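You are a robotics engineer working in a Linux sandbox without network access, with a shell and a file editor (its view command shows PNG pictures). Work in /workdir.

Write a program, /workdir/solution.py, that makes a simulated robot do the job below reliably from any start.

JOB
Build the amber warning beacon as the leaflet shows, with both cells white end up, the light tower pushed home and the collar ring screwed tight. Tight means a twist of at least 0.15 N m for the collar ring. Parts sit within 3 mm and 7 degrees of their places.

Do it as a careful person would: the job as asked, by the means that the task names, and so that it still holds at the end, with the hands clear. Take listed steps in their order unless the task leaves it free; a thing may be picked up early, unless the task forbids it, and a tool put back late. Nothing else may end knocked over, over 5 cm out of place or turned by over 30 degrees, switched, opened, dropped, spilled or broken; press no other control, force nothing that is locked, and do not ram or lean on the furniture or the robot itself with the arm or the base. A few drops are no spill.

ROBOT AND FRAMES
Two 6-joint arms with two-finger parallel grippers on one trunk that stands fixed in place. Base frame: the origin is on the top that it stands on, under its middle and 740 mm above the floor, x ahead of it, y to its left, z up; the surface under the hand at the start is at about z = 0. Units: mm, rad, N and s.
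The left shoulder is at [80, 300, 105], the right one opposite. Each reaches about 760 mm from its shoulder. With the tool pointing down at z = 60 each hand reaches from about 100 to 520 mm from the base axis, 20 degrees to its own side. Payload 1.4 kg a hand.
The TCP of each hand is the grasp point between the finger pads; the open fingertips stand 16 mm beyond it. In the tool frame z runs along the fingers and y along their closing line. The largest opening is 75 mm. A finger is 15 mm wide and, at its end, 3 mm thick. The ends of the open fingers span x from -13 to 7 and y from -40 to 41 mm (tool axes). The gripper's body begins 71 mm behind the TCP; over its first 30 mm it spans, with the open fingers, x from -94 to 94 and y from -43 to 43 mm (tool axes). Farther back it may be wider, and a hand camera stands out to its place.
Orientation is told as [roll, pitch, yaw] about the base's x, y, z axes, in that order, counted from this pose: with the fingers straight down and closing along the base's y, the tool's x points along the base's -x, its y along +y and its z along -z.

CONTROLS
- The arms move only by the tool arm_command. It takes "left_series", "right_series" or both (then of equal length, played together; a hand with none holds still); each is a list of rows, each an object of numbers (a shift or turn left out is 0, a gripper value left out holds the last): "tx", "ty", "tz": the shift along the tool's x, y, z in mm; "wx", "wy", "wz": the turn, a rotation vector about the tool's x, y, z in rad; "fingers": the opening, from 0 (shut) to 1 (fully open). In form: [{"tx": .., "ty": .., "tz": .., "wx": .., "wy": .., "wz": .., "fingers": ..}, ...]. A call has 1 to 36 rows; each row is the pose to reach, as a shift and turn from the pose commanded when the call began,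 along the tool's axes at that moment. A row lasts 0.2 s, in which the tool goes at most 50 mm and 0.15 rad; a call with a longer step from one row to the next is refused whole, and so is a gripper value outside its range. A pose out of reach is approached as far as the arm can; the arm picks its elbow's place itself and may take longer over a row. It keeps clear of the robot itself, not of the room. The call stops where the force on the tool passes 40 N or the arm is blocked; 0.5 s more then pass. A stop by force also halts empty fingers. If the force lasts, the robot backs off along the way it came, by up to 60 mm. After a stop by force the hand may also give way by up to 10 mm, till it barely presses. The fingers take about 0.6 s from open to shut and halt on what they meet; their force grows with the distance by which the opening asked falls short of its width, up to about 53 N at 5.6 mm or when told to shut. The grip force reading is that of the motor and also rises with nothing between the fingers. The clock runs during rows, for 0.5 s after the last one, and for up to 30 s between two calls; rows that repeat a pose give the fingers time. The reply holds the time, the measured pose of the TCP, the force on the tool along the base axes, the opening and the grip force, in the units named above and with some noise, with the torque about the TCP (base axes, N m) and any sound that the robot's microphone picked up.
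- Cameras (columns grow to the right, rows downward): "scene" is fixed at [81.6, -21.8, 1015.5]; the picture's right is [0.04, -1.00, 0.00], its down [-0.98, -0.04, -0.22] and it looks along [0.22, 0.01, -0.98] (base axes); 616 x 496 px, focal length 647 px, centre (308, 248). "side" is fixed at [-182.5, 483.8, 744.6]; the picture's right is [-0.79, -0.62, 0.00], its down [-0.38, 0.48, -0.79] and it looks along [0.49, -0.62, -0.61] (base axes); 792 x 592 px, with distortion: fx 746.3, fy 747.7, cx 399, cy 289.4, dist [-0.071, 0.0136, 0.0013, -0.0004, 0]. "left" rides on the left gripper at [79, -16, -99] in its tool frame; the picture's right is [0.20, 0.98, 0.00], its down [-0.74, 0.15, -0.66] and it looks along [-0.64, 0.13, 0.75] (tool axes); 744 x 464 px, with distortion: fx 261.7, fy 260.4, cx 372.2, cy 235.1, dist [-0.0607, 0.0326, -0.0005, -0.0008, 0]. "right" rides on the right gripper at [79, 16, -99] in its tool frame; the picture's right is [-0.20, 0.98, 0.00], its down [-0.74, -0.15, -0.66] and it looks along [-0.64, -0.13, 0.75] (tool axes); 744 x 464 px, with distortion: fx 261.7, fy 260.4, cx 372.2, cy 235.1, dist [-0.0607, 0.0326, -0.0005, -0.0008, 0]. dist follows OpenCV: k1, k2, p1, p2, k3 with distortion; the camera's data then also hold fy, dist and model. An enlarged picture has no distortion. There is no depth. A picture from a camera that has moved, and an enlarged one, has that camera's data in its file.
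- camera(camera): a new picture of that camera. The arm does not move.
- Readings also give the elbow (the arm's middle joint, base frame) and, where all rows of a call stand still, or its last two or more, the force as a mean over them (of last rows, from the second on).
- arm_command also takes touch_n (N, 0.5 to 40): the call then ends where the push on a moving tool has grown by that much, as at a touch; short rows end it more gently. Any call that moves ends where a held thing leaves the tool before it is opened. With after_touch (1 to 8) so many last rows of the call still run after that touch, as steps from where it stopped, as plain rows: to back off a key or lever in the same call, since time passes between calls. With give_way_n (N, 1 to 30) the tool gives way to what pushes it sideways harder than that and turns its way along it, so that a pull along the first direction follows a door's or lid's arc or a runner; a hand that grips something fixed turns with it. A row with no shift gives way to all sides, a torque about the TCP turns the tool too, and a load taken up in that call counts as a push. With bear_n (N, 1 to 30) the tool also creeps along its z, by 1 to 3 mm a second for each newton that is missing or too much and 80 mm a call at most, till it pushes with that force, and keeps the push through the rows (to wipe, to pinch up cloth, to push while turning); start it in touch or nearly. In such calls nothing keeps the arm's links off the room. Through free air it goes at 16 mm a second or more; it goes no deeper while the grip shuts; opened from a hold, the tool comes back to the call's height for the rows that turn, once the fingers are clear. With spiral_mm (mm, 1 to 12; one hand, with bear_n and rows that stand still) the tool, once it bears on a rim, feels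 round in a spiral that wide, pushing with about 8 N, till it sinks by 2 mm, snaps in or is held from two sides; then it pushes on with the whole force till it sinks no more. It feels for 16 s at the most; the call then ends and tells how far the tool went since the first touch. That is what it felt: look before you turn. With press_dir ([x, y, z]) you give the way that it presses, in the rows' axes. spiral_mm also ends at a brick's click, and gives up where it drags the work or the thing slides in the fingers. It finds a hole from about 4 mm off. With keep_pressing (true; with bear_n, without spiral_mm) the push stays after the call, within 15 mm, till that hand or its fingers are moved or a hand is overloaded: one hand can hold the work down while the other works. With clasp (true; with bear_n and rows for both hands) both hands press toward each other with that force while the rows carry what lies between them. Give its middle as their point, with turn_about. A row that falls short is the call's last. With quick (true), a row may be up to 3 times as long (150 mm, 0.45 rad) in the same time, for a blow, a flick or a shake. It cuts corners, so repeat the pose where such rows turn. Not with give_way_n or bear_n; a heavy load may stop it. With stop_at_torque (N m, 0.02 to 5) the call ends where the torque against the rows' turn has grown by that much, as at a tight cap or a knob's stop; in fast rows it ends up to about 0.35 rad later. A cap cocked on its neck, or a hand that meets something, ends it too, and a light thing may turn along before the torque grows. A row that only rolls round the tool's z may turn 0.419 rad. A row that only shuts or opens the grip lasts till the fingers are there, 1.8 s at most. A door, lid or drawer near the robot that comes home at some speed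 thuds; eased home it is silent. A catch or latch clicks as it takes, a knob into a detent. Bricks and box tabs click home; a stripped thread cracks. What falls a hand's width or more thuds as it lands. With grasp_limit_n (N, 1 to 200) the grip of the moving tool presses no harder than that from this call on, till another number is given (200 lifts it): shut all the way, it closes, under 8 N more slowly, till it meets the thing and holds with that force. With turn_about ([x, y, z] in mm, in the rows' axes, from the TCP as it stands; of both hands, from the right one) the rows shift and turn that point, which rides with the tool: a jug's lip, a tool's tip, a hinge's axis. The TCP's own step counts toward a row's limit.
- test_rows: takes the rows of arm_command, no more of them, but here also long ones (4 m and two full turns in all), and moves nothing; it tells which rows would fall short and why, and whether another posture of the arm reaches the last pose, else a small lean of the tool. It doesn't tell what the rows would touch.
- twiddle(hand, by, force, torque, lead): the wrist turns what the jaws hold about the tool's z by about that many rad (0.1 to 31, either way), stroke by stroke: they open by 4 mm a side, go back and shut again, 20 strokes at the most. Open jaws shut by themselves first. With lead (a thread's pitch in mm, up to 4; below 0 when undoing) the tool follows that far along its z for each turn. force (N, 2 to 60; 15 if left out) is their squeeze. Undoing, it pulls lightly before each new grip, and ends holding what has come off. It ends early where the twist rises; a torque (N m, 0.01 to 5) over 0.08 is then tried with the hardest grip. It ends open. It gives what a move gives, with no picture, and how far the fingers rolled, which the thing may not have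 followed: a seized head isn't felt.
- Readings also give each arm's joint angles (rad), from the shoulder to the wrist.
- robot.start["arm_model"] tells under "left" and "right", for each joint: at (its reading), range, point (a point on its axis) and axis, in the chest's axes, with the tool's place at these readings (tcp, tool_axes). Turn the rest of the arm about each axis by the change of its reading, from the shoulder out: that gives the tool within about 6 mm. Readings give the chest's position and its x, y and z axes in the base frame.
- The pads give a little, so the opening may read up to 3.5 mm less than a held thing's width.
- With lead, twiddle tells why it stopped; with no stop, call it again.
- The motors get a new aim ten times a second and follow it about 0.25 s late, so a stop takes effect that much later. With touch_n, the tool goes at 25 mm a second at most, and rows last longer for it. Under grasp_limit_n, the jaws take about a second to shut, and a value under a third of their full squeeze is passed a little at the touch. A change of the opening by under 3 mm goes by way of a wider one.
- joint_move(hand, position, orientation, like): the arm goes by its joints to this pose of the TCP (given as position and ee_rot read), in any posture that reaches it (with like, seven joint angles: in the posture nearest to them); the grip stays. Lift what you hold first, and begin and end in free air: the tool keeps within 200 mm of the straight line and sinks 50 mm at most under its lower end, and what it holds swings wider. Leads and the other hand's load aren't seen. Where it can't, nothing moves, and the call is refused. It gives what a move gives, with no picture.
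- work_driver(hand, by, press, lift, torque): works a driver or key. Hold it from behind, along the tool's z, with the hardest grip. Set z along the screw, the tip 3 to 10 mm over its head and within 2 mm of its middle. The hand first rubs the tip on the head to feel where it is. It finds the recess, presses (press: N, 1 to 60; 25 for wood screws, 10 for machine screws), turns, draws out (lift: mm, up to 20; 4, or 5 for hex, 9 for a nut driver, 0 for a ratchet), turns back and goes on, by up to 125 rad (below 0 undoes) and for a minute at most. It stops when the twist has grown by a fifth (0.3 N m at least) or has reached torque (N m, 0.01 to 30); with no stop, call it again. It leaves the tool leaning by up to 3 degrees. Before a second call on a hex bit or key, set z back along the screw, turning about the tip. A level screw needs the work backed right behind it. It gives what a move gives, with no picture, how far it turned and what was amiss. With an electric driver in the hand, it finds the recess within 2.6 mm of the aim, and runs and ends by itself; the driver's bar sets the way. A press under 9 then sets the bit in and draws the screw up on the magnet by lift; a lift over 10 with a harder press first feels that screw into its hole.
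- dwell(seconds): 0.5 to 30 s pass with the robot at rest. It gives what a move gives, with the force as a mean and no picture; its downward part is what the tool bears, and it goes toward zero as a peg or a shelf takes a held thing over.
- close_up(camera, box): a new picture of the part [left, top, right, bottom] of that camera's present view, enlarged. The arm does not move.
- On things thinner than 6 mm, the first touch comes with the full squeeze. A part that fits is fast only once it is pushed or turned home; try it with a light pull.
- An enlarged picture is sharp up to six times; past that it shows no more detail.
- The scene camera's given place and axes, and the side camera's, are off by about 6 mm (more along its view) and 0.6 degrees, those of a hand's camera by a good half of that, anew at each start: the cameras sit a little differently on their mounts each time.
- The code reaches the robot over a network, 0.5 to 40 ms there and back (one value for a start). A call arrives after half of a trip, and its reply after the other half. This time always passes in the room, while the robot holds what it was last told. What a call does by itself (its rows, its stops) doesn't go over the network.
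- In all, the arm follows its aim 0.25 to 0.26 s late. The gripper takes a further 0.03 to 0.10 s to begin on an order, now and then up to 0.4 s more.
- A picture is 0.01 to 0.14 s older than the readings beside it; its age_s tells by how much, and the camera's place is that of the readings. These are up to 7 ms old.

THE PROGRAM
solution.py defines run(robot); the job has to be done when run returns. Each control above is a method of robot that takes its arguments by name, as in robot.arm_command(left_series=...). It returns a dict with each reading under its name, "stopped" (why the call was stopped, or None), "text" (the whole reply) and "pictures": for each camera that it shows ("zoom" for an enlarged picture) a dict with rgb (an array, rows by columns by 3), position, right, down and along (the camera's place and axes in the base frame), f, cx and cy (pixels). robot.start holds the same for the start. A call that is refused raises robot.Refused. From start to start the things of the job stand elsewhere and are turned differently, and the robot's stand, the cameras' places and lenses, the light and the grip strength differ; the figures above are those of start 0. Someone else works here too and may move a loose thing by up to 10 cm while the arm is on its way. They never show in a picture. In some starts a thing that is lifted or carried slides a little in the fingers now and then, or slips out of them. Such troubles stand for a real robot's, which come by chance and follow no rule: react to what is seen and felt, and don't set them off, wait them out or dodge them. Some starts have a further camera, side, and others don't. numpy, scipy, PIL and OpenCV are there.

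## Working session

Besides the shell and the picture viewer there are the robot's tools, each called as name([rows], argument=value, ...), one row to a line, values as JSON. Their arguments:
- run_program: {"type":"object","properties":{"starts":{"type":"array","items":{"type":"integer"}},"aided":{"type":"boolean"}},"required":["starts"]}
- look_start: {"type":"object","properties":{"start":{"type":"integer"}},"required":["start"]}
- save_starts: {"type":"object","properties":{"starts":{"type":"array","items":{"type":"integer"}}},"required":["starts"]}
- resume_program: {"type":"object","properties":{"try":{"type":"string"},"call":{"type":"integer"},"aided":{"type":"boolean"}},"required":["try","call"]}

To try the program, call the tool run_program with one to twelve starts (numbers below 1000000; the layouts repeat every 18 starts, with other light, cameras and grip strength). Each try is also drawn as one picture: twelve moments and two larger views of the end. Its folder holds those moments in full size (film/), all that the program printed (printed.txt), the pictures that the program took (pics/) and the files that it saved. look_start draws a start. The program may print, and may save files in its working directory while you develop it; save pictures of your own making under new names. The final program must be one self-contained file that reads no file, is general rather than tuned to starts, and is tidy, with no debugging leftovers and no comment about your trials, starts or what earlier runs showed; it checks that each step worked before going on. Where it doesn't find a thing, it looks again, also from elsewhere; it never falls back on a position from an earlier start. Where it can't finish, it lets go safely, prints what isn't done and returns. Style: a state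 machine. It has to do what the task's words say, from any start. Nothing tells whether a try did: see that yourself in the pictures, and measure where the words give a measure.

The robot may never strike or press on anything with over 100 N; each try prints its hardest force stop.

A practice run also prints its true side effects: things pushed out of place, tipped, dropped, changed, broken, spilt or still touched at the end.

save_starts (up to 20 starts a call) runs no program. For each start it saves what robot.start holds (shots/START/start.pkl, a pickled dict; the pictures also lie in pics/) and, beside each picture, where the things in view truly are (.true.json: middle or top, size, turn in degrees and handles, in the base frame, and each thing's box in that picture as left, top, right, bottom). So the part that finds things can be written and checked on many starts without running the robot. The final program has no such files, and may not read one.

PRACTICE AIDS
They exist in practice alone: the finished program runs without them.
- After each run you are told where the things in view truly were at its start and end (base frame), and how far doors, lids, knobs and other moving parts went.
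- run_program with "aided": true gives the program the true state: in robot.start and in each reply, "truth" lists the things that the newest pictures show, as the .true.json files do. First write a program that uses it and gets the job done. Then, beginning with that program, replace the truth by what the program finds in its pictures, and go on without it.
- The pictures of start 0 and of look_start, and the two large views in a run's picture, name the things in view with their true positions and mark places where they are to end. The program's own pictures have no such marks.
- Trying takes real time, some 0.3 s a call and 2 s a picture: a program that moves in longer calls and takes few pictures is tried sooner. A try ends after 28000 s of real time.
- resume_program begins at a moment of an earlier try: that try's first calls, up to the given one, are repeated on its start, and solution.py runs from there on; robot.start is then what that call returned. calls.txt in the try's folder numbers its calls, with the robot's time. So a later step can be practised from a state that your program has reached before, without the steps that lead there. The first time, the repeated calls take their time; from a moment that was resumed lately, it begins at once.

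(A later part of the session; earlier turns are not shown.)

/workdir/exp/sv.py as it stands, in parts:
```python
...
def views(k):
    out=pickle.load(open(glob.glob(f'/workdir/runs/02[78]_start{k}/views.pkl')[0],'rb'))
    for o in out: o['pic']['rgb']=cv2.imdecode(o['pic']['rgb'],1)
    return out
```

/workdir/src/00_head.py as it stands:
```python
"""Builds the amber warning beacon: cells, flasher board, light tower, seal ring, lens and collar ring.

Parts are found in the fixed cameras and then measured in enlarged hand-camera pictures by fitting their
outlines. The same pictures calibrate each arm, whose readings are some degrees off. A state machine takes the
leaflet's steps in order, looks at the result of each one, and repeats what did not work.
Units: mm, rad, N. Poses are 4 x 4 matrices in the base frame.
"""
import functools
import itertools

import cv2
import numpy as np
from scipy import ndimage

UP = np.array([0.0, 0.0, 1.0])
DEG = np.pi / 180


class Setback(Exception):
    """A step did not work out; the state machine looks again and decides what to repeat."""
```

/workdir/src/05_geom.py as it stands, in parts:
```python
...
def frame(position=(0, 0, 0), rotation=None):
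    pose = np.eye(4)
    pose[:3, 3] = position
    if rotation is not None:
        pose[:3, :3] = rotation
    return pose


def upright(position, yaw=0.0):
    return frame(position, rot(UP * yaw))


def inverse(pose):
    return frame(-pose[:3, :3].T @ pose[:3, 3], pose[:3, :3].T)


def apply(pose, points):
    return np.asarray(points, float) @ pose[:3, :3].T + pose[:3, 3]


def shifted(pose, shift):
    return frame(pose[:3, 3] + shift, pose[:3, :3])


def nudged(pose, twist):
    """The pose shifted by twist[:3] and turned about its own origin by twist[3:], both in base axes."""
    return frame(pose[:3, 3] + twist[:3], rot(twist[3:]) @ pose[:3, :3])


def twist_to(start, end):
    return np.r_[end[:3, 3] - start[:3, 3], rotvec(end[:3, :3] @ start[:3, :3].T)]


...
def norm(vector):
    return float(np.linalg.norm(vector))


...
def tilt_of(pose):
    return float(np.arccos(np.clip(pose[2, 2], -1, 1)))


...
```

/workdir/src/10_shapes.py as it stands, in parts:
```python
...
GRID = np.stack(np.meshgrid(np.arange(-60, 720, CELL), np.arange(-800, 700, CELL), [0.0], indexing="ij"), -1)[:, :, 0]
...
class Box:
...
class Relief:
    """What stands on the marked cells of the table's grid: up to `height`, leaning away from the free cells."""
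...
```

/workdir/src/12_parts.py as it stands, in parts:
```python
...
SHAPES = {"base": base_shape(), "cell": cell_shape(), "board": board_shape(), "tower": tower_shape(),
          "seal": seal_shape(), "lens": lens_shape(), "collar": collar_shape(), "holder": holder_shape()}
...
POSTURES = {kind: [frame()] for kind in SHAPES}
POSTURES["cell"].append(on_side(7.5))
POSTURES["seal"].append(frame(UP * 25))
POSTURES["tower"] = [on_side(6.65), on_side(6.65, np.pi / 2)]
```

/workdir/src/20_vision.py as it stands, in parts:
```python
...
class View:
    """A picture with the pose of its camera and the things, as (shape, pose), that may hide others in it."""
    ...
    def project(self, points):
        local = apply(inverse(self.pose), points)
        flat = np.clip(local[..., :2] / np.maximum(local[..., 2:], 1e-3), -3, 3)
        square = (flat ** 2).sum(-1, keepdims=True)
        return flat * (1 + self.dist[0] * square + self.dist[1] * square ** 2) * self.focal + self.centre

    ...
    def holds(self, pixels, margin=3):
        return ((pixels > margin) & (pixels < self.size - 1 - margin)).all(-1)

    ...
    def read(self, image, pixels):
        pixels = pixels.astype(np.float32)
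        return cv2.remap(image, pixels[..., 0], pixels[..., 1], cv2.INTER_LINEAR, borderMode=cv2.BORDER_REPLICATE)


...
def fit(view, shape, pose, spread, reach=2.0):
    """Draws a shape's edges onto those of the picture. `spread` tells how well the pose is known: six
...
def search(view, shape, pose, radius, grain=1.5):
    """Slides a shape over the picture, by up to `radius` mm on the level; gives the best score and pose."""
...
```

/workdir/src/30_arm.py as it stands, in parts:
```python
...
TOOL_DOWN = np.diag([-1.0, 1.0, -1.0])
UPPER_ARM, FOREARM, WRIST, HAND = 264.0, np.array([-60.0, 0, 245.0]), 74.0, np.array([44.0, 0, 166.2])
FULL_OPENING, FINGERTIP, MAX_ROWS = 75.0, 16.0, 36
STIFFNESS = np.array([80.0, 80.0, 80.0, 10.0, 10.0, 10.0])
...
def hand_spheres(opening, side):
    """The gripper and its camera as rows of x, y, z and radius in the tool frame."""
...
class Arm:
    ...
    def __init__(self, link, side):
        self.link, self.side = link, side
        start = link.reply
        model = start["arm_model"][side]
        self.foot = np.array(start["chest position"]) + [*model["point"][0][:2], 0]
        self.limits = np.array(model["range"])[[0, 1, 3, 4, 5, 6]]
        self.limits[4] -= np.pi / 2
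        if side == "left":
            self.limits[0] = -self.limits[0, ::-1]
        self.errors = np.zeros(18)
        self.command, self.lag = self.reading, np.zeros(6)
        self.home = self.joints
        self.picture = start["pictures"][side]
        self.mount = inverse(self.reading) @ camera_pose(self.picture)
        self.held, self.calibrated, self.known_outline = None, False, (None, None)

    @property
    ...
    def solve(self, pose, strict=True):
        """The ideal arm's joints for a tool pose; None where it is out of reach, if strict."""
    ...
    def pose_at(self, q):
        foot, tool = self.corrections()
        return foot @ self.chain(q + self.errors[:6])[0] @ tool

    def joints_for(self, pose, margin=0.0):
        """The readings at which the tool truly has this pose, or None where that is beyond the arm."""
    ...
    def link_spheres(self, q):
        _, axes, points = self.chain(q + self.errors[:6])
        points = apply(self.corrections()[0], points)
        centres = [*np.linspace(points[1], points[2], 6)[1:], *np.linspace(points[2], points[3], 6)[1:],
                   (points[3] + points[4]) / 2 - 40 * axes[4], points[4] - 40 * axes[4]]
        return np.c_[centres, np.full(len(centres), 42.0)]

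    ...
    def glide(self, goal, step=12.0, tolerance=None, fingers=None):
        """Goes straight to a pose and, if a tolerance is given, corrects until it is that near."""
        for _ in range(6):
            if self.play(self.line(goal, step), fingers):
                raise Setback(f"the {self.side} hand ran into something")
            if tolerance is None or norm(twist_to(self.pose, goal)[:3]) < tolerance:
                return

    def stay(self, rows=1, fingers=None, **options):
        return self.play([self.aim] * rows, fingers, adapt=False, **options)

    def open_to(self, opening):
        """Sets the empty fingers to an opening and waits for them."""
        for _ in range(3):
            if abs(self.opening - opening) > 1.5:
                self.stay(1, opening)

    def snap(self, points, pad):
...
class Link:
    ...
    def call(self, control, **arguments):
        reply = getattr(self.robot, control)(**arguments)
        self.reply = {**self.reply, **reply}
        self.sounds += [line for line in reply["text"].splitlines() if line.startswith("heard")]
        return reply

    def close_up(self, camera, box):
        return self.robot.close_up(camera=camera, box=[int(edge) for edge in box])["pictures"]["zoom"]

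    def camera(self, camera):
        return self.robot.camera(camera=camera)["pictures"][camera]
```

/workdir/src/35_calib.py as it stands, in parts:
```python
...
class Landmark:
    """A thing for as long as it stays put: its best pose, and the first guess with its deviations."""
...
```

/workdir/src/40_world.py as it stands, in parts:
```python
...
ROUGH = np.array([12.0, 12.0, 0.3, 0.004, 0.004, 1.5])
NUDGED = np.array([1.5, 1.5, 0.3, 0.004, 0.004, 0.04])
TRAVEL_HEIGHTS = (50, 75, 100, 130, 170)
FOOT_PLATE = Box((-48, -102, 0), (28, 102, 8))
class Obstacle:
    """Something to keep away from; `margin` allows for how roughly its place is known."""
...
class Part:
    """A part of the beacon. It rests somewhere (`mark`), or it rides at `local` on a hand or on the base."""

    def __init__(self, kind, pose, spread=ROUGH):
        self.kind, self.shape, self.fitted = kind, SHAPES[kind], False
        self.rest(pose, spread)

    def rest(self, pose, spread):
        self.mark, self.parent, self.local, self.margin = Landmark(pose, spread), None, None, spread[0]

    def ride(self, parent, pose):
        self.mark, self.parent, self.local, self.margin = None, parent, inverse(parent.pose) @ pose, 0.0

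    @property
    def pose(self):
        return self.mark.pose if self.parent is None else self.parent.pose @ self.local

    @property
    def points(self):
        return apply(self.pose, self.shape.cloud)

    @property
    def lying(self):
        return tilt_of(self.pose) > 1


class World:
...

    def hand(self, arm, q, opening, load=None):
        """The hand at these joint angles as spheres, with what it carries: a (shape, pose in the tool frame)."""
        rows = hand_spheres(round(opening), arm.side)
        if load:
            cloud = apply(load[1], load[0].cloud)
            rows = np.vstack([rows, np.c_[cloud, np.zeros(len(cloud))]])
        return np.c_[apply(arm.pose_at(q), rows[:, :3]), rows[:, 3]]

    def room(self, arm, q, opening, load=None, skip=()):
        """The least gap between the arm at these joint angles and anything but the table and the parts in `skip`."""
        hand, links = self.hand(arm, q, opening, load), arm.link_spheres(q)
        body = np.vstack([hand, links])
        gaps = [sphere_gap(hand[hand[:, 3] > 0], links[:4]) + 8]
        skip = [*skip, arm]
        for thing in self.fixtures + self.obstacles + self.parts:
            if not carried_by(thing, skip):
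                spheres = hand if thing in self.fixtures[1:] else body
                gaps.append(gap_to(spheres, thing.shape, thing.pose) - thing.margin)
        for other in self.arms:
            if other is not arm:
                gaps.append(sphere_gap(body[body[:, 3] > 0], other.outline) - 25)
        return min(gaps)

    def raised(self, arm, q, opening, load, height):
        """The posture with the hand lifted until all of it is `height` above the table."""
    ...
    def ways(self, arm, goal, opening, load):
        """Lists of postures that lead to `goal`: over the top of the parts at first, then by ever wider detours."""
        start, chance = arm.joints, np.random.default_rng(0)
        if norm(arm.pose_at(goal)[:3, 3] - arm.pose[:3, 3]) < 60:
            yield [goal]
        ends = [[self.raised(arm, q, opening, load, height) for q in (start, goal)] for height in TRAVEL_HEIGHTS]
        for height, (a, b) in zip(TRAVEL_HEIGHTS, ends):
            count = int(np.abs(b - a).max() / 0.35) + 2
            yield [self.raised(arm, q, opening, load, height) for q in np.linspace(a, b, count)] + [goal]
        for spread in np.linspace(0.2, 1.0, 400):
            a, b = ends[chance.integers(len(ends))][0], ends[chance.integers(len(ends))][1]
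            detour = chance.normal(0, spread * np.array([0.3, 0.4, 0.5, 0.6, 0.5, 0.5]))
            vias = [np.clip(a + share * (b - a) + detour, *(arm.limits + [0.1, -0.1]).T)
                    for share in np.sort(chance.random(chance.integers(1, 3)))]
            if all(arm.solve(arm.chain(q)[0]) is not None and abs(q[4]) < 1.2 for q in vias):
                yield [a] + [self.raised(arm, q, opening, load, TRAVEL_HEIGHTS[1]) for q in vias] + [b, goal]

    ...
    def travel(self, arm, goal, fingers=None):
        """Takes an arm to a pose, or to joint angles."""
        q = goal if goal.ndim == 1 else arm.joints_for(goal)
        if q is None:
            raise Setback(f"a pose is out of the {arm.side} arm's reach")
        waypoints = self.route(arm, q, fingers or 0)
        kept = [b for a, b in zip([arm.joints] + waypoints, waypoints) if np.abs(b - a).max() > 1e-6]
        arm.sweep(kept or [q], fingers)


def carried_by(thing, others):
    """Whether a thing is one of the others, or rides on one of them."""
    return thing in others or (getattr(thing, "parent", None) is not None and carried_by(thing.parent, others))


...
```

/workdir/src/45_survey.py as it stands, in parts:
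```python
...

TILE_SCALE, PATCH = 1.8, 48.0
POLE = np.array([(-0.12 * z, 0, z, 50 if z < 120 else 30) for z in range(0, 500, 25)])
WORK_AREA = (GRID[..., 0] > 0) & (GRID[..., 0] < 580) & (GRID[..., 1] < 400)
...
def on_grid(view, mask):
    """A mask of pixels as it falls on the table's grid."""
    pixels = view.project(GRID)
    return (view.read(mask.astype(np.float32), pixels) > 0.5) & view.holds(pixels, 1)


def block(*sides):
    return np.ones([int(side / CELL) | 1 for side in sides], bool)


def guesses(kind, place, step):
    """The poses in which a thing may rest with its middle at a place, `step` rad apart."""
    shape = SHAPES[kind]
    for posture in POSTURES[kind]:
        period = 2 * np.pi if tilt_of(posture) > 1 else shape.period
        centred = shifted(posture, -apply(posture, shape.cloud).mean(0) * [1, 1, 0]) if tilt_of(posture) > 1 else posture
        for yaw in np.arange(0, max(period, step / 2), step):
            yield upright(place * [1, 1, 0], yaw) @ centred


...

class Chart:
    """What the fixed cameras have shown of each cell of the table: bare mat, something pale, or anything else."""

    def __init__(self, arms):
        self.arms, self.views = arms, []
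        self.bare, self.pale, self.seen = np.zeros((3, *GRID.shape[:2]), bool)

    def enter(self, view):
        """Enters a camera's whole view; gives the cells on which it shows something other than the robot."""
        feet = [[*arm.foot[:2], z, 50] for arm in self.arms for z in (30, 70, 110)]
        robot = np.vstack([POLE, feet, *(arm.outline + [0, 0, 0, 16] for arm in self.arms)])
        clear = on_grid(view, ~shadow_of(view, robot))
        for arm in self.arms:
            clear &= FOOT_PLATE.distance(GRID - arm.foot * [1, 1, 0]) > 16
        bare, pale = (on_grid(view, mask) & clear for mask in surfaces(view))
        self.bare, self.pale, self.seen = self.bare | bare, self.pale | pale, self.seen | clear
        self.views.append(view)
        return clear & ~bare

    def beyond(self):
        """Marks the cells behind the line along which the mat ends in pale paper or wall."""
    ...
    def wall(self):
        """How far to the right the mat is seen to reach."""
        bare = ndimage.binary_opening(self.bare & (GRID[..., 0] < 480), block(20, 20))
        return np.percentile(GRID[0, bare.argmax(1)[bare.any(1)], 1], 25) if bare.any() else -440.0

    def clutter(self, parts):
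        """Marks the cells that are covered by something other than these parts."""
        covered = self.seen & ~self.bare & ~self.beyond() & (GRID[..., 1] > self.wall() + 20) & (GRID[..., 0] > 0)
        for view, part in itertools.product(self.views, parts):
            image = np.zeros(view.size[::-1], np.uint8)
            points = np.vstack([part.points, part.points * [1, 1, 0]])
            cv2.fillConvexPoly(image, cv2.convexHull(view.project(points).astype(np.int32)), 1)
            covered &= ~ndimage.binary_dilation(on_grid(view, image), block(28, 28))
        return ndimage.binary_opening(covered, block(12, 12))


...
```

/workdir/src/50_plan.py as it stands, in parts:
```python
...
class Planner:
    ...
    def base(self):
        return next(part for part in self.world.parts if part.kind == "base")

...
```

```bash
cd /workdir && for r in 021 022 023 024 025 026; do echo == $r; grep -h "look\|collar\|lens\|inserted" runs/${r}_start0/log.txt | cut -c1-150 | tail -14; done; python - <<'E'
from PIL import Image
im=Image.open('/workdir/runs/026_start0/film.png'); print(im.size); w,h=im.size
im.crop((0,int(h*0.52),w,h)).save('/workdir/pics/m1.png')
E
```

```text
== 021
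[305 338s] look base q 0.95 n 133 moved [-0.24  0.56  0.35] [-0.1  0.   0. ] sd [1.4 1.4 1.4] -> [ 270.4 -300.5    0.6] yaw 29.6 tilt 0.4
[305 338s] look lens q 0.96 n 101 moved [ 0.52 -0.18 -0.17] [-0.3 -0.9  0. ] sd [2.5 0.6 2.5] -> [ 271.  -300.6   63. ] yaw -30.4 tilt 1.1
[307 339s] look base q 0.95 n 131 moved [-0.15  0.71  0.44] [-0.1  0.   0. ] sd [1.4 1.4 1.4] -> [ 270.5 -300.4    0.7] yaw 29.6 tilt 0.4
[307 339s] look lens q 0.96 n 101 moved [ 0.48 -0.21 -0.2 ] [-0.3 -0.8  0. ] sd [2.5 0.6 2.5] -> [ 271.1 -300.3   61.6] yaw -30.4 tilt 1.1
[309 341s] look base q 0.92 n 128 moved [-0.41  0.55  0.46] [-0.   0.1 -0. ] sd [2.1 2.1 1.4] -> [ 270.3 -300.5    0.7] yaw 29.6 tilt 0.4
[309 341s] look lens q 0.95 n 100 moved [ 0.54 -0.31 -0.24] [-0.4 -0.8  0. ] sd [2.5 0.6 2.5] -> [ 271.5 -300.4   50. ] yaw -30.4 tilt 0.9
[309 341s] inserted [0.54 0.06 0.  ] [ 0. -0.  0.]
[313 344s] look base q 0.91 n 130 moved [-0.48  0.21  0.55] [-0.1  0.1 -0. ] sd [1.6 1.6 1.4] -> [ 270.  -300.4    0.8] yaw 29.6 tilt 0.4
[313 344s] look lens q 0.92 n 119 moved [ 0.91 -0.16 -0.79] [-0.2 -1.4  0. ] sd [1. 1. 2.] -> [ 271.1 -300.3   49.5] yaw -30.4 tilt 1.3
[313 344s] lens [ 0.7 -0.6 48.7] yaw -60.0 tilt 1.4
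[315 346s] look base q 0.88 n 123 moved [-0.99 -0.01  0.82] [-0.1  0.2 -0. ] sd [1.5 1.5 1.4] -> [ 269.4 -300.6    1.1] yaw 29.6 tilt 0.5
[315 346s] look lens q 0.86 n 110 moved [ 0.58 -0.1  -0.41] [-0.1 -0.9  0. ] sd [1. 1. 2.] -> [ 270.3 -300.3   50.2] yaw -30.4 tilt 0.8
[315 346s] lens [ 0.4 -0.3 49.1] yaw -60.0 tilt 0.9
[317 346s] STATE 317 lens done
== 022
[343 373s] look base q 0.92 n 126 moved [ 0.04 -0.55  0.05] [-0.  -0.1  0. ] sd [1.4 1.4 1.4] -> [ 270.7 -301.5    0.4] yaw 29.6 tilt 0.3
[343 373s] look collar q 0.74 n 69 moved [ 0.26 -0.07 -0.43] [-0.1 -0.1 -0. ] sd [2.5 0.6 2.5] -> [ 271.2 -301.9   55.7] yaw 149.2 tilt 0.5
[345 374s] look base q 0.88 n 118 moved [0.03 0.64 0.5 ] [ 0.  -0.1  0. ] sd [1.4 1.4 1.4] -> [ 270.7 -300.3    0.8] yaw 29.6 tilt 0.3
[345 374s] look collar q 0.82 n 77 moved [ 0.24 -0.1  -0.47] [-0.1  0.1  0. ] sd [2.5 0.6 2.5] -> [ 270.3 -300.5   54.2] yaw 149.5 tilt 0.4
[347 376s] look base q 0.88 n 117 moved [-0.32  0.52  0.51] [ 0.  0. -0.] sd [1.4 1.4 1.4] -> [ 270.3 -300.4    0.8] yaw 29.6 tilt 0.4
[347 376s] look collar q 0.79 n 74 moved [ 0.27 -0.09 -0.52] [-0.1  0.   0. ] sd [2.5 0.6 2.5] -> [ 270.1 -299.9   54.1] yaw 149.8 tilt 0.5
[349 378s] look base q 0.88 n 119 moved [-0.09  0.12  0.47] [-0.1 -0.   0. ] sd [1.4 1.4 1.4] -> [ 270.6 -300.7    0.8] yaw 29.6 tilt 0.4
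[349 378s] look collar q 0.79 n 74 moved [ 0.25 -0.07 -0.49] [-0.   0.1 -0. ] sd [2.5 0.6 2.5] -> [ 270.6 -300.    54.6] yaw 149.8 tilt 0.7
[351 380s] look base q 0.86 n 110 moved [ 0.32  0.16 -0.08] [ 0.  0. -0.] sd [2.1 2.1 1.4] -> [ 271.  -300.7    0.3] yaw 29.6 tilt 0.4
[351 380s] look collar q 0.80 n 73 moved [ 0.22 -0.09 -0.49] [-0.  0. -0.] sd [2.5 0.6 2.5] -> [ 271.7 -299.8   49.1] yaw 149.7 tilt 0.6
[351 380s] inserted [0.38 0.78 4.29] [-0.3 -0.1  0.2]
[357 387s] look base q 0.80 n 74 moved [-0.17 -0.17 -0.42] [ 0.   0.1 -0. ] sd [1.6 1.6 1.4] -> [ 270.7 -300.9   -0.1] yaw 29.6 tilt 0.4
[357 387s] look collar q 0.77 n 68 moved [ 0.25 -0.05 -0.52] [ 0. -0.  0.] sd [2.5 0.6 2.5] -> [ 271.4 -300.5   40.6] yaw 149.8 tilt 0.7
[357 387s] collar [ 0.4  0.1 41.2] yaw 120.2 tilt 0.3
== 023
[373 410s] look collar q 0.85 n 93 moved [ 0.48  0.2  -0.04] [-0.4 -0.4  0. ] sd [1. 1. 2.] -> [ 270.8 -300.2   40.8] yaw 45.3 tilt 0.1
[373 410s] collar free [-0.   0.4 40.3] yaw 15.7 tilt 0.4
[385 428s] look base q 0.88 n 72 moved [-1.29 -0.26 -0.42] [ 0. -0.  0.] sd [1.4 1.4 1.4] -> [ 269.3 -301.    -0. ] yaw 29.6 tilt 0.3
[385 428s] look collar q 0.90 n 78 moved [-0.1  -0.91  0.77] [-0.5  0.6  0. ] sd [0.8 2.4 2.5] -> [ 269.5 -301.2   39.2] yaw -164.1 tilt 0.5
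[385 428s] collar [-0.1 -0.3 38.8] yaw 166.3 tilt 0.5 [ 269.3 -301.    -0. ] yaw 29.6 tilt 0.3
[389 432s] look base q 0.78 n 71 moved [-0.36  0.49  0.17] [ 0.  -0.2  0. ] sd [1.4 1.4 1.4] -> [ 270.1 -300.3    0.6] yaw 29.6 tilt 0.3
[389 432s] look collar q 0.91 n 97 moved [ 0.75 -0.32  0.36] [-0.7  0.8  0. ] sd [1. 1. 2.] -> [ 270.  -300.7   39.7] yaw -164.2 tilt 0.2
[389 432s] collar free [-0.3 -0.5 39.1] yaw 166.2 tilt 0.3
[391 439s] look base q 0.85 n 71 moved [-0.13  0.36  0.02] [-0.1  0.1 -0. ] sd [1.4 1.4 1.4] -> [ 270.2 -300.4    0.4] yaw 29.6 tilt 0.5
[391 439s] look collar q 0.94 n 102 moved [0.66 0.6  0.18] [-0.8  0.6  0. ] sd [1. 1. 2.] -> [ 270.3 -299.8   39.4] yaw -164.3 tilt 0.3
[391 439s] collar free [ 0.1  0.4 39. ] yaw 166.2 tilt 0.2
[404 458s] look base q 0.79 n 71 moved [ 0.83 -1.44 -0.08] [ 0.  -0.1  0. ] sd [1.4 1.4 1.4] -> [ 271.2 -302.2    0.3] yaw 29.6 tilt 0.3
[404 458s] look collar q 0.89 n 81 moved [-0.09  0.81  0.73] [-0.2  0.8 -0. ] sd [0.8 2.4 2.5] -> [ 271.1 -302.4   38.2] yaw -13.7 tilt 0.2
[404 458s] collar [-0.4 -0.7 37.2] yaw -43.3 tilt 0.4 [ 271.2 -302.1    0.3] yaw 29.6 tilt 0.3
== 024
[412 468s] look collar q 0.91 n 99 moved [-0.58  1.88  0.37] [-0.7  0.9  0. ] sd [1. 1. 2.] -> [ 271.2 -301.1   38.4] yaw -13.9 tilt 0.4
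[412 468s] collar free [ 0.3  0.5 38.2] yaw -43.5 tilt 0.5
[432 495s] look base q 0.80 n 70 moved [ 0.03 -1.85 -0.37] [ 0.1  0.  -0. ] sd [1.4 1.4 1.4] -> [ 270.6 -302.8   -0. ] yaw 29.6 tilt 0.2
[432 495s] look collar q 0.90 n 69 moved [-0.65  0.7   0.31] [ 0.1  0.9 -0. ] sd [0.8 2.4 2.5] -> [ 270.6 -303.2   36.4] yaw 136.5 tilt 0.3
[432 495s] collar [-0.2 -0.7 36.1] yaw 106.9 tilt 1.2 [ 270.6 -302.8   -0. ] yaw 29.6 tilt 0.2
[436 498s] look base q 0.72 n 72 moved [ 1.18 -0.68  0.15] [ 0.1  0.1 -0. ] sd [1.4 1.4 1.4] -> [ 271.7 -301.7    0.5] yaw 29.6 tilt 0.3
[436 498s] look collar q 0.92 n 99 moved [-1.38  1.52 -0.01] [ 0.1  1.1 -0. ] sd [1. 1. 2.] -> [ 271.7 -302.1   37.2] yaw 136.5 tilt 0.1
[436 498s] collar free [-0.4 -0.3 36.7] yaw 107.0 tilt 0.2
[438 505s] look base q 0.68 n 70 moved [ 1.07 -1.39 -0.15] [-0.  0.  0.] sd [1.4 1.4 1.4] -> [ 271.7 -302.5    0.2] yaw 29.6 tilt 0.3
[438 505s] look collar q 0.91 n 99 moved [-1.23  2.36  0.28] [ 0.1  1.3 -0. ] sd [1. 1. 2.] -> [ 271.7 -301.9   37.2] yaw 136.6 tilt 0.3
[438 505s] collar free [ 0.1  0.4 37. ] yaw 107.0 tilt 0.1
[457 531s] look base q 0.80 n 68 moved [ 0.01 -1.55 -0.33] [ 0.1 -0.  -0. ] sd [1.4 1.4 1.4] -> [ 270.7 -302.8    0. ] yaw 29.6 tilt 0.2
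[457 531s] look collar q 0.95 n 80 moved [0.19 0.15 0.37] [ 0.2  0.3 -0. ] sd [0.8 2.4 2.5] -> [ 270.4 -302.9   35.5] yaw -73.1 tilt 0.3
[457 531s] collar [-0.6 -0.2 35.2] yaw -102.7 tilt 0.4 [ 270.7 -302.7    0. ] yaw 29.6 tilt 0.2
== 025
[465 542s] look collar q 0.92 n 99 moved [-0.34  2.04 -0.19] [-0.5  0.3 -0. ] sd [1. 1. 2.] -> [ 272.1 -301.9   36.2] yaw -73.2 tilt 0.4
[465 542s] collar free [-0.   0.5 35.9] yaw -102.8 tilt 0.2
[484 568s] look base q 0.71 n 79 moved [-1.08  2.5  -1.15] [-0.   0.1 -0. ] sd [1.4 1.4 1.4] -> [ 269.7 -298.9   -0.8] yaw 29.6 tilt 0.4
[484 568s] look collar q 0.84 n 75 moved [-0.    0.38  1.39] [-1.2  1.1  0. ] sd [0.8 2.4 2.5] -> [ 269.8 -299.2   34.2] yaw 78.6 tilt 0.5
[484 568s] collar [-0.5 -0.5 33.9] yaw 49.0 tilt 0.6 [ 269.7 -299.    -0.8] yaw 29.6 tilt 0.4
[488 571s] look base q 0.75 n 79 moved [-0.63  2.46  0.14] [ 0.2 -0.2  0. ] sd [1.4 1.4 1.4] -> [ 270.1 -298.9    0.5] yaw 29.6 tilt 0.1
[488 571s] look collar q 0.86 n 93 moved [ 0.8  -2.68  0.56] [-0.6  0.9 -0. ] sd [1. 1. 2.] -> [ 270.1 -299.3   35.4] yaw 78.6 tilt 0.2
[488 571s] collar free [-0.2 -0.3 34.9] yaw 49.0 tilt 0.1
[490 578s] look base q 0.85 n 68 moved [-0.16  2.48  0.34] [-0.1 -0.   0. ] sd [1.4 1.4 1.4] -> [ 270.5 -298.8    0.7] yaw 29.6 tilt 0.4
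[490 578s] look collar q 0.89 n 76 moved [ 0.78 -1.86  0.42] [-0.5  0.7  0. ] sd [1. 1. 2.] -> [ 270.6 -298.1   35.4] yaw 78.6 tilt 0.3
[490 578s] collar free [ 0.2  0.5 34.8] yaw 49.0 tilt 0.1
[509 604s] look base q 0.02 n 2 moved [-2.11 -3.34  0.07] [-0. -0. -0.] sd [1.4 1.4 1.4] -> [ 268.6 -304.5    0.4] yaw 29.6 tilt 0.3
[509 604s] look collar q 0.63 n 24 moved [0.42 1.21 0.04] [ 4.9 -0.8  0.2] sd [0.8 2.5 2.5] -> [ 272.8 -331.7   35.2] yaw -130.9 tilt 2.8
    a,b=H.look(arm,base,part); log('collar',b is not None and ps(inverse(a)@b), ps(a))
== 026
[513 589s] look base q 0.76 n 66 moved [-0.9  -3.22 -2.38] [-0.  0.  0.] sd [1.4 1.4 1.4] -> [ 269.9 -304.7   -2. ] yaw 29.6 tilt 0.3
[513 589s] look collar q 0.91 n 20 moved [-0.54 -1.31  1.15] [1.  0.9 0. ] sd [1.8 1.8 2.5] -> [ 271.4 -307.6   26.7] yaw 135.7 tilt 0.9
[513 589s] collar [ 0.5 -2.5 27.9] yaw 106.1 tilt 1.7 [ 269.9 -304.6   -2. ] yaw 29.6 tilt 0.3
[513 589s] [{'name': 'beacon base', 'centre': [275.0, -306.0, 37.0], 'size': [59.0, 59.0, 74.0], 'yaw': 5.0, 'tilt': 0, 'foot_top_z': [0.0, 74.0]}, {'
(1280, 1000)
```

View /workdir/pics/m1.png

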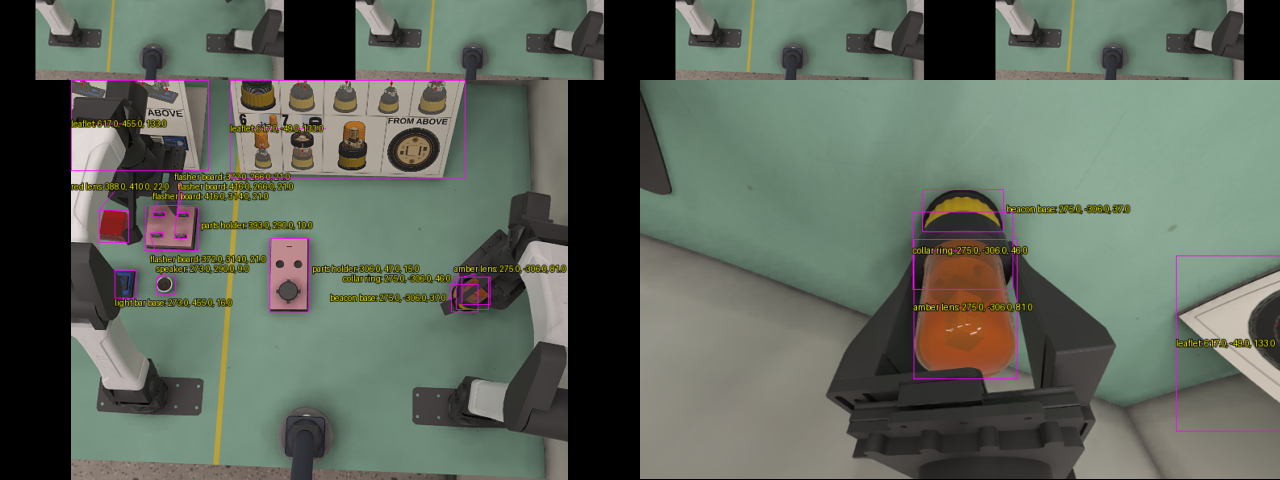

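```bash
cd /workdir && cp -r src /tmp/src_old && python - <<'E'
import re
def sub(path, old, new, count=1):
    s=open(path).read(); assert s.count(old)>=1,(path,old); open(path,'w').write(s.replace(old,new,count))
sub('src/00_head.py','import functools\n','import collections\nimport functools\n')
sub('src/00_head.py','''decides what to repeat."""
''','''decides what to repeat."""


class Missing(Setback):
    def __init__(self, part):
        super().__init__(f"the {part.kind} is not where it was expected")
        self.part = part
''')
A='src/30_arm.py'
sub(A,'''        self.home = self.joints
''','''        self.home = self.idle = self.joints
''')
sub(A,'''        self.held, self.calibrated, self.known_outline = None, False, (None, None)
''','''        self.held, self.calibrated = None, False
''')
sub(A,'''    @property
    def outline(self):
        """The arm as it stands, in a few spheres."""
        if self.known_outline[0] is not self.link.reply:
            hand = hand_spheres(FULL_OPENING, self.side)[::4]
            spheres = np.vstack([np.c_[apply(self.pose, hand[:, :3]), hand[:, 3] + 5], self.link_spheres(self.joints)])
            self.known_outline = self.link.reply, spheres
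        return self.known_outline[1]
''','''    def outline(self, q):
        """The arm at these joint angles, in a few spheres."""
        hand = hand_spheres(FULL_OPENING, self.side)[::4]
        return np.vstack([np.c_[apply(self.pose_at(q), hand[:, :3]), hand[:, 3] + 5], self.link_spheres(q)])

    def lookout(self, swing, radius):
        """The joint angles at which the hand points down from well above the table."""
        return self.solve(upright(self.foot * [1, 1, 0], swing * DEG) @ frame([radius, 0, 150], TOOL_DOWN))
''')
sub(A,'''        """Sets the empty fingers to an opening and waits for them."""
        for _ in range(3):
            if abs(self.opening - opening) > 1.5:
                self.stay(1, opening)
''','''        """Sets the fingers to an opening and waits for them."""
        for _ in range(3):
            if abs(self.opening - opening) > 1.2:
                self.stay(1, opening, grasp_limit_n=NO_LIMIT)

    def rise(self, height, step=12.0):
        """Draws the hand straight up, by as much of `height` as the arm can."""
        for share in (1.0, 0.75, 0.5, 0.25):
            goal = shifted(self.pose, UP * height * share)
            if self.joints_for(goal, DEG) is not None:
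                return self.glide(goal, step)
''')
sub(A,'FULL_OPENING, FINGERTIP, MAX_ROWS = 75.0, 16.0, 36','FULL_OPENING, FINGERTIP, MAX_ROWS, NO_LIMIT = 75.0, 16.0, 36, 200')
sub(A,'''        reply = getattr(self.robot, control)(**arguments)
''','''        try:
            reply = getattr(self.robot, control)(**arguments)
        except self.robot.Refused as refusal:
            raise Setback(f"the robot refused a call: {refusal}") from refusal
''')
sub(A,'''        return self.robot.close_up(camera=camera, box=[int(edge) for edge in box])["pictures"]["zoom"]''','''        return self.call("close_up", camera=camera, box=[int(edge) for edge in box])["pictures"]["zoom"]''')
sub(A,'''        return self.robot.camera(camera=camera)["pictures"][camera]''','''        return self.call("camera", camera=camera)["pictures"][camera]''')

W='src/40_world.py'
sub(W,'TRAVEL_HEIGHTS = (50, 75, 100, 130, 170)','TRAVEL_HEIGHTS = (50, 85, 110, 135, 170)')
sub(W,'''    """A part of the beacon. It rests somewhere (`mark`), or it rides at `local` on a hand or on the base."""

    def __init__(self, kind, pose, spread=ROUGH):
        self.kind, self.shape, self.fitted = kind, SHAPES[kind], False
        self.rest(pose, spread)

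    def rest(self, pose, spread):
        self.mark, self.parent, self.local, self.margin = Landmark(pose, spread), None, None, spread[0]

    def ride(self, parent, pose):
        self.mark, self.parent, self.local, self.margin = None, parent, inverse(parent.pose) @ pose, 0.0
''','''    """A thing of the job. It rests somewhere (`mark`), or it rides at `local` on a hand or on the base."""

    def __init__(self, kind):
        self.kind, self.shape, self.fitted = kind, SHAPES[kind], False
        self.rest(frame(-1000 * UP), ROUGH)
        self.lost = True

    def rest(self, pose, spread):
        self.mark, self.parent, self.local, self.margin, self.lost = Landmark(pose, spread), None, None, spread[0], False

    def ride(self, parent, pose):
        self.mark, self.parent, self.local, self.margin = None, parent, inverse(parent.pose) @ pose, 0.0

    @property
    def rough(self):
        """Whether it has not been seen from close by since it was found."""
        return self.margin >= ROUGH[0]

    @property
    def middle(self):
        return middle_of(self.shape, self.pose)
''')
sub(W,'''    def __init__(self, arms):
        self.arms, self.parts, self.obstacles = arms, [], []
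''','''    def __init__(self, arms):
        self.arms, self.obstacles = arms, []
        self.parts = [Part(kind) for kind in ("base", "cell", "cell", "board", "tower", "seal", "lens", "collar", "holder")]
        self.base, self.holder = self.parts[0], self.parts[-1]
        arms[0].idle = arms[0].lookout(0, 170)
        self.parked = {arm: arm.outline(arm.idle) for arm in arms}
''')
sub(W,'''    def hand(self, arm, q, opening, load=None):''','''    def part(self, kind):
        return next(part for part in self.parts if part.kind == kind)

    def hand(self, arm, q, opening, load=None):''')
sub(W,'''        """The least gap between the arm at these joint angles and anything but the table and the parts in `skip`."""''',
'''        """The least gap between the arm at these joint angles and anything but the table and the parts in `skip`.
        One arm works at a time; the other waits in its idle posture."""''')
sub(W,'other.outline) - 25','self.parked[other]) - 25')
sub(W,'''        ends = [[self.raised(arm, q, opening, load, height) for q in (start, goal)] for height in TRAVEL_HEIGHTS]
        for height, (a, b) in zip(TRAVEL_HEIGHTS, ends):''','''        heights = TRAVEL_HEIGHTS if load else TRAVEL_HEIGHTS[1:] + TRAVEL_HEIGHTS[:1]
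        ends = [[self.raised(arm, q, opening, load, height) for q in (start, goal)] for height in heights]
        for height, (a, b) in zip(heights, ends):''')
sub(W,'''            raise Setback(f"a pose is out of the {arm.side} arm's reach")
        waypoints''','''            raise Setback(f"a pose is out of the {arm.side} arm's reach")
        for other in self.arms:
            if other is not arm and np.abs(other.joints - other.idle).max() > 0.1:
                self.travel(other, other.idle)
        waypoints''')
sub(W,'''def carried_by(thing, others):''','''def middle_of(shape, pose):
    """The point on the table under the middle of a thing."""
    return apply(pose, UP * (shape.cloud[:, 2].min() + shape.cloud[:, 2].max()) / 2) * [1, 1, 0]


def carried_by(thing, others):''')
E
python - <<'E'
s=open('/workdir/src/45_survey.py').read()
head=s[:s.index('def guesses(')]
chart=s[s.index('class Chart:'):s.index('    def clutter(')]
head=head.replace('''TILE_SCALE, PATCH = 1.8, 48.0
''','''TILE_SCALE, TILE_BORDER, PATCH = 1.8, 45.0, 48.0
SURE, LIKELY = 0.33, 0.14
LOOKOUTS = ((50, 260), (0, 170), (95, 190), (-35, 190))
# Large things are sought first, so that less of the table is left to search for the small ones.
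SEARCH_ORDER = {"seal": 25, "base": 30, "collar": 29, "lens": 25, "board": 18, "cell": 9, "tower": 11}
''')
chart=chart.replace('''        self.arms, self.views = arms, []
        self.bare, self.pale, self.seen = np.zeros((3, *GRID.shape[:2]), bool)''','''        self.arms = arms
        self.bare, self.pale, self.seen, self.explained = np.zeros((4, *GRID.shape[:2]), bool)''')
chart=chart.replace('arm.outline + [0, 0, 0, 16]','arm.outline(arm.joints) + [0, 0, 0, 16]').replace('''        self.views.append(view)
        return clear & ~bare''','''        return clear, bare''').replace('gives the cells on which it shows something other than the robot.','gives the cells that the robot does not hide in it, and the bare ones.')
new=head+'''def covered_by(view, part, spare):
    """Marks the cells that a part covers in a view, with `spare` mm around them."""
    image = np.zeros(view.size[::-1], np.uint8)
    points = np.vstack([part.points, part.points * [1, 1, 0]])
    cv2.fillConvexPoly(image, cv2.convexHull(view.project(points).astype(np.int32)), 1)
    return ndimage.binary_dilation(on_grid(view, image), block(2 * spare, 2 * spare))


def patches(marked):
    """The middles of the squares of the work area in which cells are marked."""
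    marked = ndimage.binary_fill_holes(ndimage.binary_opening(marked, np.ones((2, 2)))) & WORK_AREA
    squares = np.unique(np.floor(GRID[marked] / PATCH), axis=0)
    return (squares + [0.5, 0.5, 0]) * PATCH


def tiles(view, places):
    """Boxes in a view whose enlarged pictures show all of these places, each with the places that it serves."""
    pixels, scales = view.project(places + 15 * UP), np.array([view.scale(place) for place in places])
    waiting = view.holds(pixels) & (scales > TILE_SCALE / 6)
    while waiting.any():
        scale = np.median(scales[waiting])
        size, border = view.size * np.clip(scale / TILE_SCALE, 1 / 5.9, 1), TILE_BORDER * scale
        corners = np.array(list(itertools.product(*pixels[waiting].T))) - border
        offsets = pixels - corners[:, None]
        served = ((offsets > border - 1) & (offsets < np.maximum(size - border, border + 1))).all(-1) & waiting
        served = served[served.sum(1).argmax()]
        corner = np.clip((pixels[served].min(0) + pixels[served].max(0) - size) / 2, 0, view.size - size)
        yield [*corner, *(corner + size)], places[served]
        waiting &= ~served


def posed(shape, posture, place, yaw):
    """The pose of a thing that rests in a posture with its middle over a place."""
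    return upright(place, yaw) @ shifted(posture, -middle_of(shape, posture))


def detect(view, shape, posture, places, radius, step=30 * DEG):
    """The best fits of a thing in one posture within `radius` of these places, as (merit, pose)."""
    period = 2 * np.pi if tilt_of(posture) > 1 else shape.period
    yaws, spread, found = np.arange(0, max(period, step / 2), step), ROUGH * [0.3, 0.3, 3, 1, 1, 0.2], []
    for place in places:
        tries = [search(view, shape, posed(shape, posture, place, yaw), radius, 2.0) for yaw in yaws]
        found += sorted(tries, key=first, reverse=True)[:2]
    for score, pose in sorted(found, key=first, reverse=True)[:6]:
        if score > 0.25:
            result = fit(view, shape, fit(view, shape, pose, spread, 2.5).pose, spread, 1.2)
            yield result.quality * search(view, shape, result.pose, 0)[0], levelled(pose, result.pose)


def levelled(resting, seen):
    """A resting pose, shifted and turned on the level to where a thing was seen."""
    return nudged(resting, twist_to(resting, seen) * [1, 1, 0, 0, 0, 1])


'''+chart+'''    def clutter(self):
        """Marks the cells that are covered by something other than the things of the job."""
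        return ndimage.binary_opening(self.seen & ~self.bare & ~self.explained & self.table(), block(12, 12))

    def table(self):
        return ~self.beyond() & (GRID[..., 1] > self.wall() + 20) & (GRID[..., 0] > 0)


class Survey:
    """Finds things anywhere on the table, and charts what else is there."""

    def __init__(self, link, world):
        self.link, self.world, self.chart = link, world, Chart(world.arms)
        self.cameras = [camera for camera in ("scene", "side") if camera in link.reply["pictures"]]
        self.refuted, self.finds, self.views = [], [], []

    def locate(self):
        """Looks for the lost things with the arm in one posture after another, until all are found. The first
        round uses the camera overhead, the second one the others."""
        arm, self.finds, self.views = self.world.arms[0], [], []
        open_cells = WORK_AREA.copy()
        for number, lookout in enumerate([None, *LOOKOUTS, *LOOKOUTS]):
            if lookout and not self.go(arm, arm.lookout(*lookout)):
                continue
            late = number > len(LOOKOUTS)
            for camera in self.cameras:
                wide = View(self.link.camera(camera))
                clear, bare = self.chart.enter(wide)
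                self.views.append(wide)
                if camera == "scene":
                    open_cells &= ~bare
                if (camera == "scene") != late:
                    self.scan(camera, wide, clear & ~bare, thorough=late)
            if late:
                self.scan(arm.side, View(self.link.camera(arm.side), arm.camera), open_cells, thorough=True)
            self.fence()
            if number and not self.lost():
                return
        self.assign(LIKELY)
        self.fence()

    def lost(self):
        return [part for part in self.world.parts if part.lost and part is not self.world.holder]

    def go(self, arm, q):
        load = arm.held and (arm.held.shape, arm.held.local)
        if self.world.room(arm, q, arm.opening, load) < 10:
            return False
        self.world.travel(arm, q)
        return True

    def scan(self, camera, wide, marked, thorough):
        """Searches the marked cells in enlarged pictures of one camera."""
        marked = marked & self.chart.table()

        def unexplained():
            known = [part for part in self.world.parts if not part.lost and not thorough]
            return patches(marked & ~np.any([covered_by(wide, part, 6) for part in known] or [False], 0))

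        if not self.lost():
            return
        zooms = [(View(self.link.close_up(camera, box), wide.pose), places) for box, places in tiles(wide, unexplained())]
        for kind in SEARCH_ORDER:
            for posture in POSTURES[kind][:None if thorough else 2]:
                if any(part.kind == kind for part in self.lost()):
                    left = unexplained().tolist()
                    for view, places in zooms:
                        places = [place for place in places if place.tolist() in left]
                        self.finds += [(merit, kind, pose, view)
                                       for merit, pose in detect(view, SHAPES[kind], posture, places, 0.72 * PATCH)]
                    self.assign(SURE)

    def assign(self, least):
        """Takes the best finds for the lost things, unless something else is known to be there."""
        for merit, kind, pose, view in sorted(self.finds, key=first, reverse=True):
            part, place = next((part for part in self.lost() if part.kind == kind), None), middle_of(SHAPES[kind], pose)
            taken = [(other.middle, max(SEARCH_ORDER[kind], SEARCH_ORDER[other.kind]) + 14 * (other.kind == kind))
                     for other in self.world.parts if other.mark and not other.lost and other is not self.world.holder]
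            taken += [(spot, 20) for refuted_kind, spot in self.refuted if refuted_kind == kind]
            if part and merit >= least and all(norm(place - spot) > gap for spot, gap in taken):
                part.rest(pose, ROUGH)
                if kind == "seal" and self.world.holder.lost:
                    self.find_holder(view, place)

    def find_holder(self, view, place):
        holder = self.world.holder
        merit, pose = max(detect(view, holder.shape, frame(), [place], 6, 4 * DEG), key=first, default=(0, None))
        if merit > LIKELY:
            holder.rest(pose, ROUGH * [1, 1, 1, 1, 1, 0.04])

    def fence(self):
        """Tells the world what to keep away from: the leaflets, the wall, and other things on the table."""
        for view, part in itertools.product(self.views, self.world.parts):
            if not part.lost:
                self.chart.explained |= covered_by(view, part, 14)
        self.world.obstacles = [Obstacle([Relief(self.chart.beyond(), 270, 22 * DEG)], margin=8),
                                Obstacle([Box((-900, -2000, 0), (1500, self.chart.wall(), 1500))], margin=15),
                                Obstacle([Relief(self.chart.clutter(), 75 if self.lost() else 50)], margin=4)]
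'''
open('/workdir/src/45_survey.py','w').write(new)
E
sed -i 's/^POSTURES\["seal"\].append(frame(UP \* 25))/POSTURES["seal"].insert(0, frame(UP * 25))/' src/12_parts.py; tail -5 src/12_parts.py
```

```text
POSTURES["cell"].append(on_side(7.5))
POSTURES["seal"].insert(0, frame(UP * 25))
POSTURES["tower"] = [on_side(6.65), on_side(6.65, np.pi / 2)]
```

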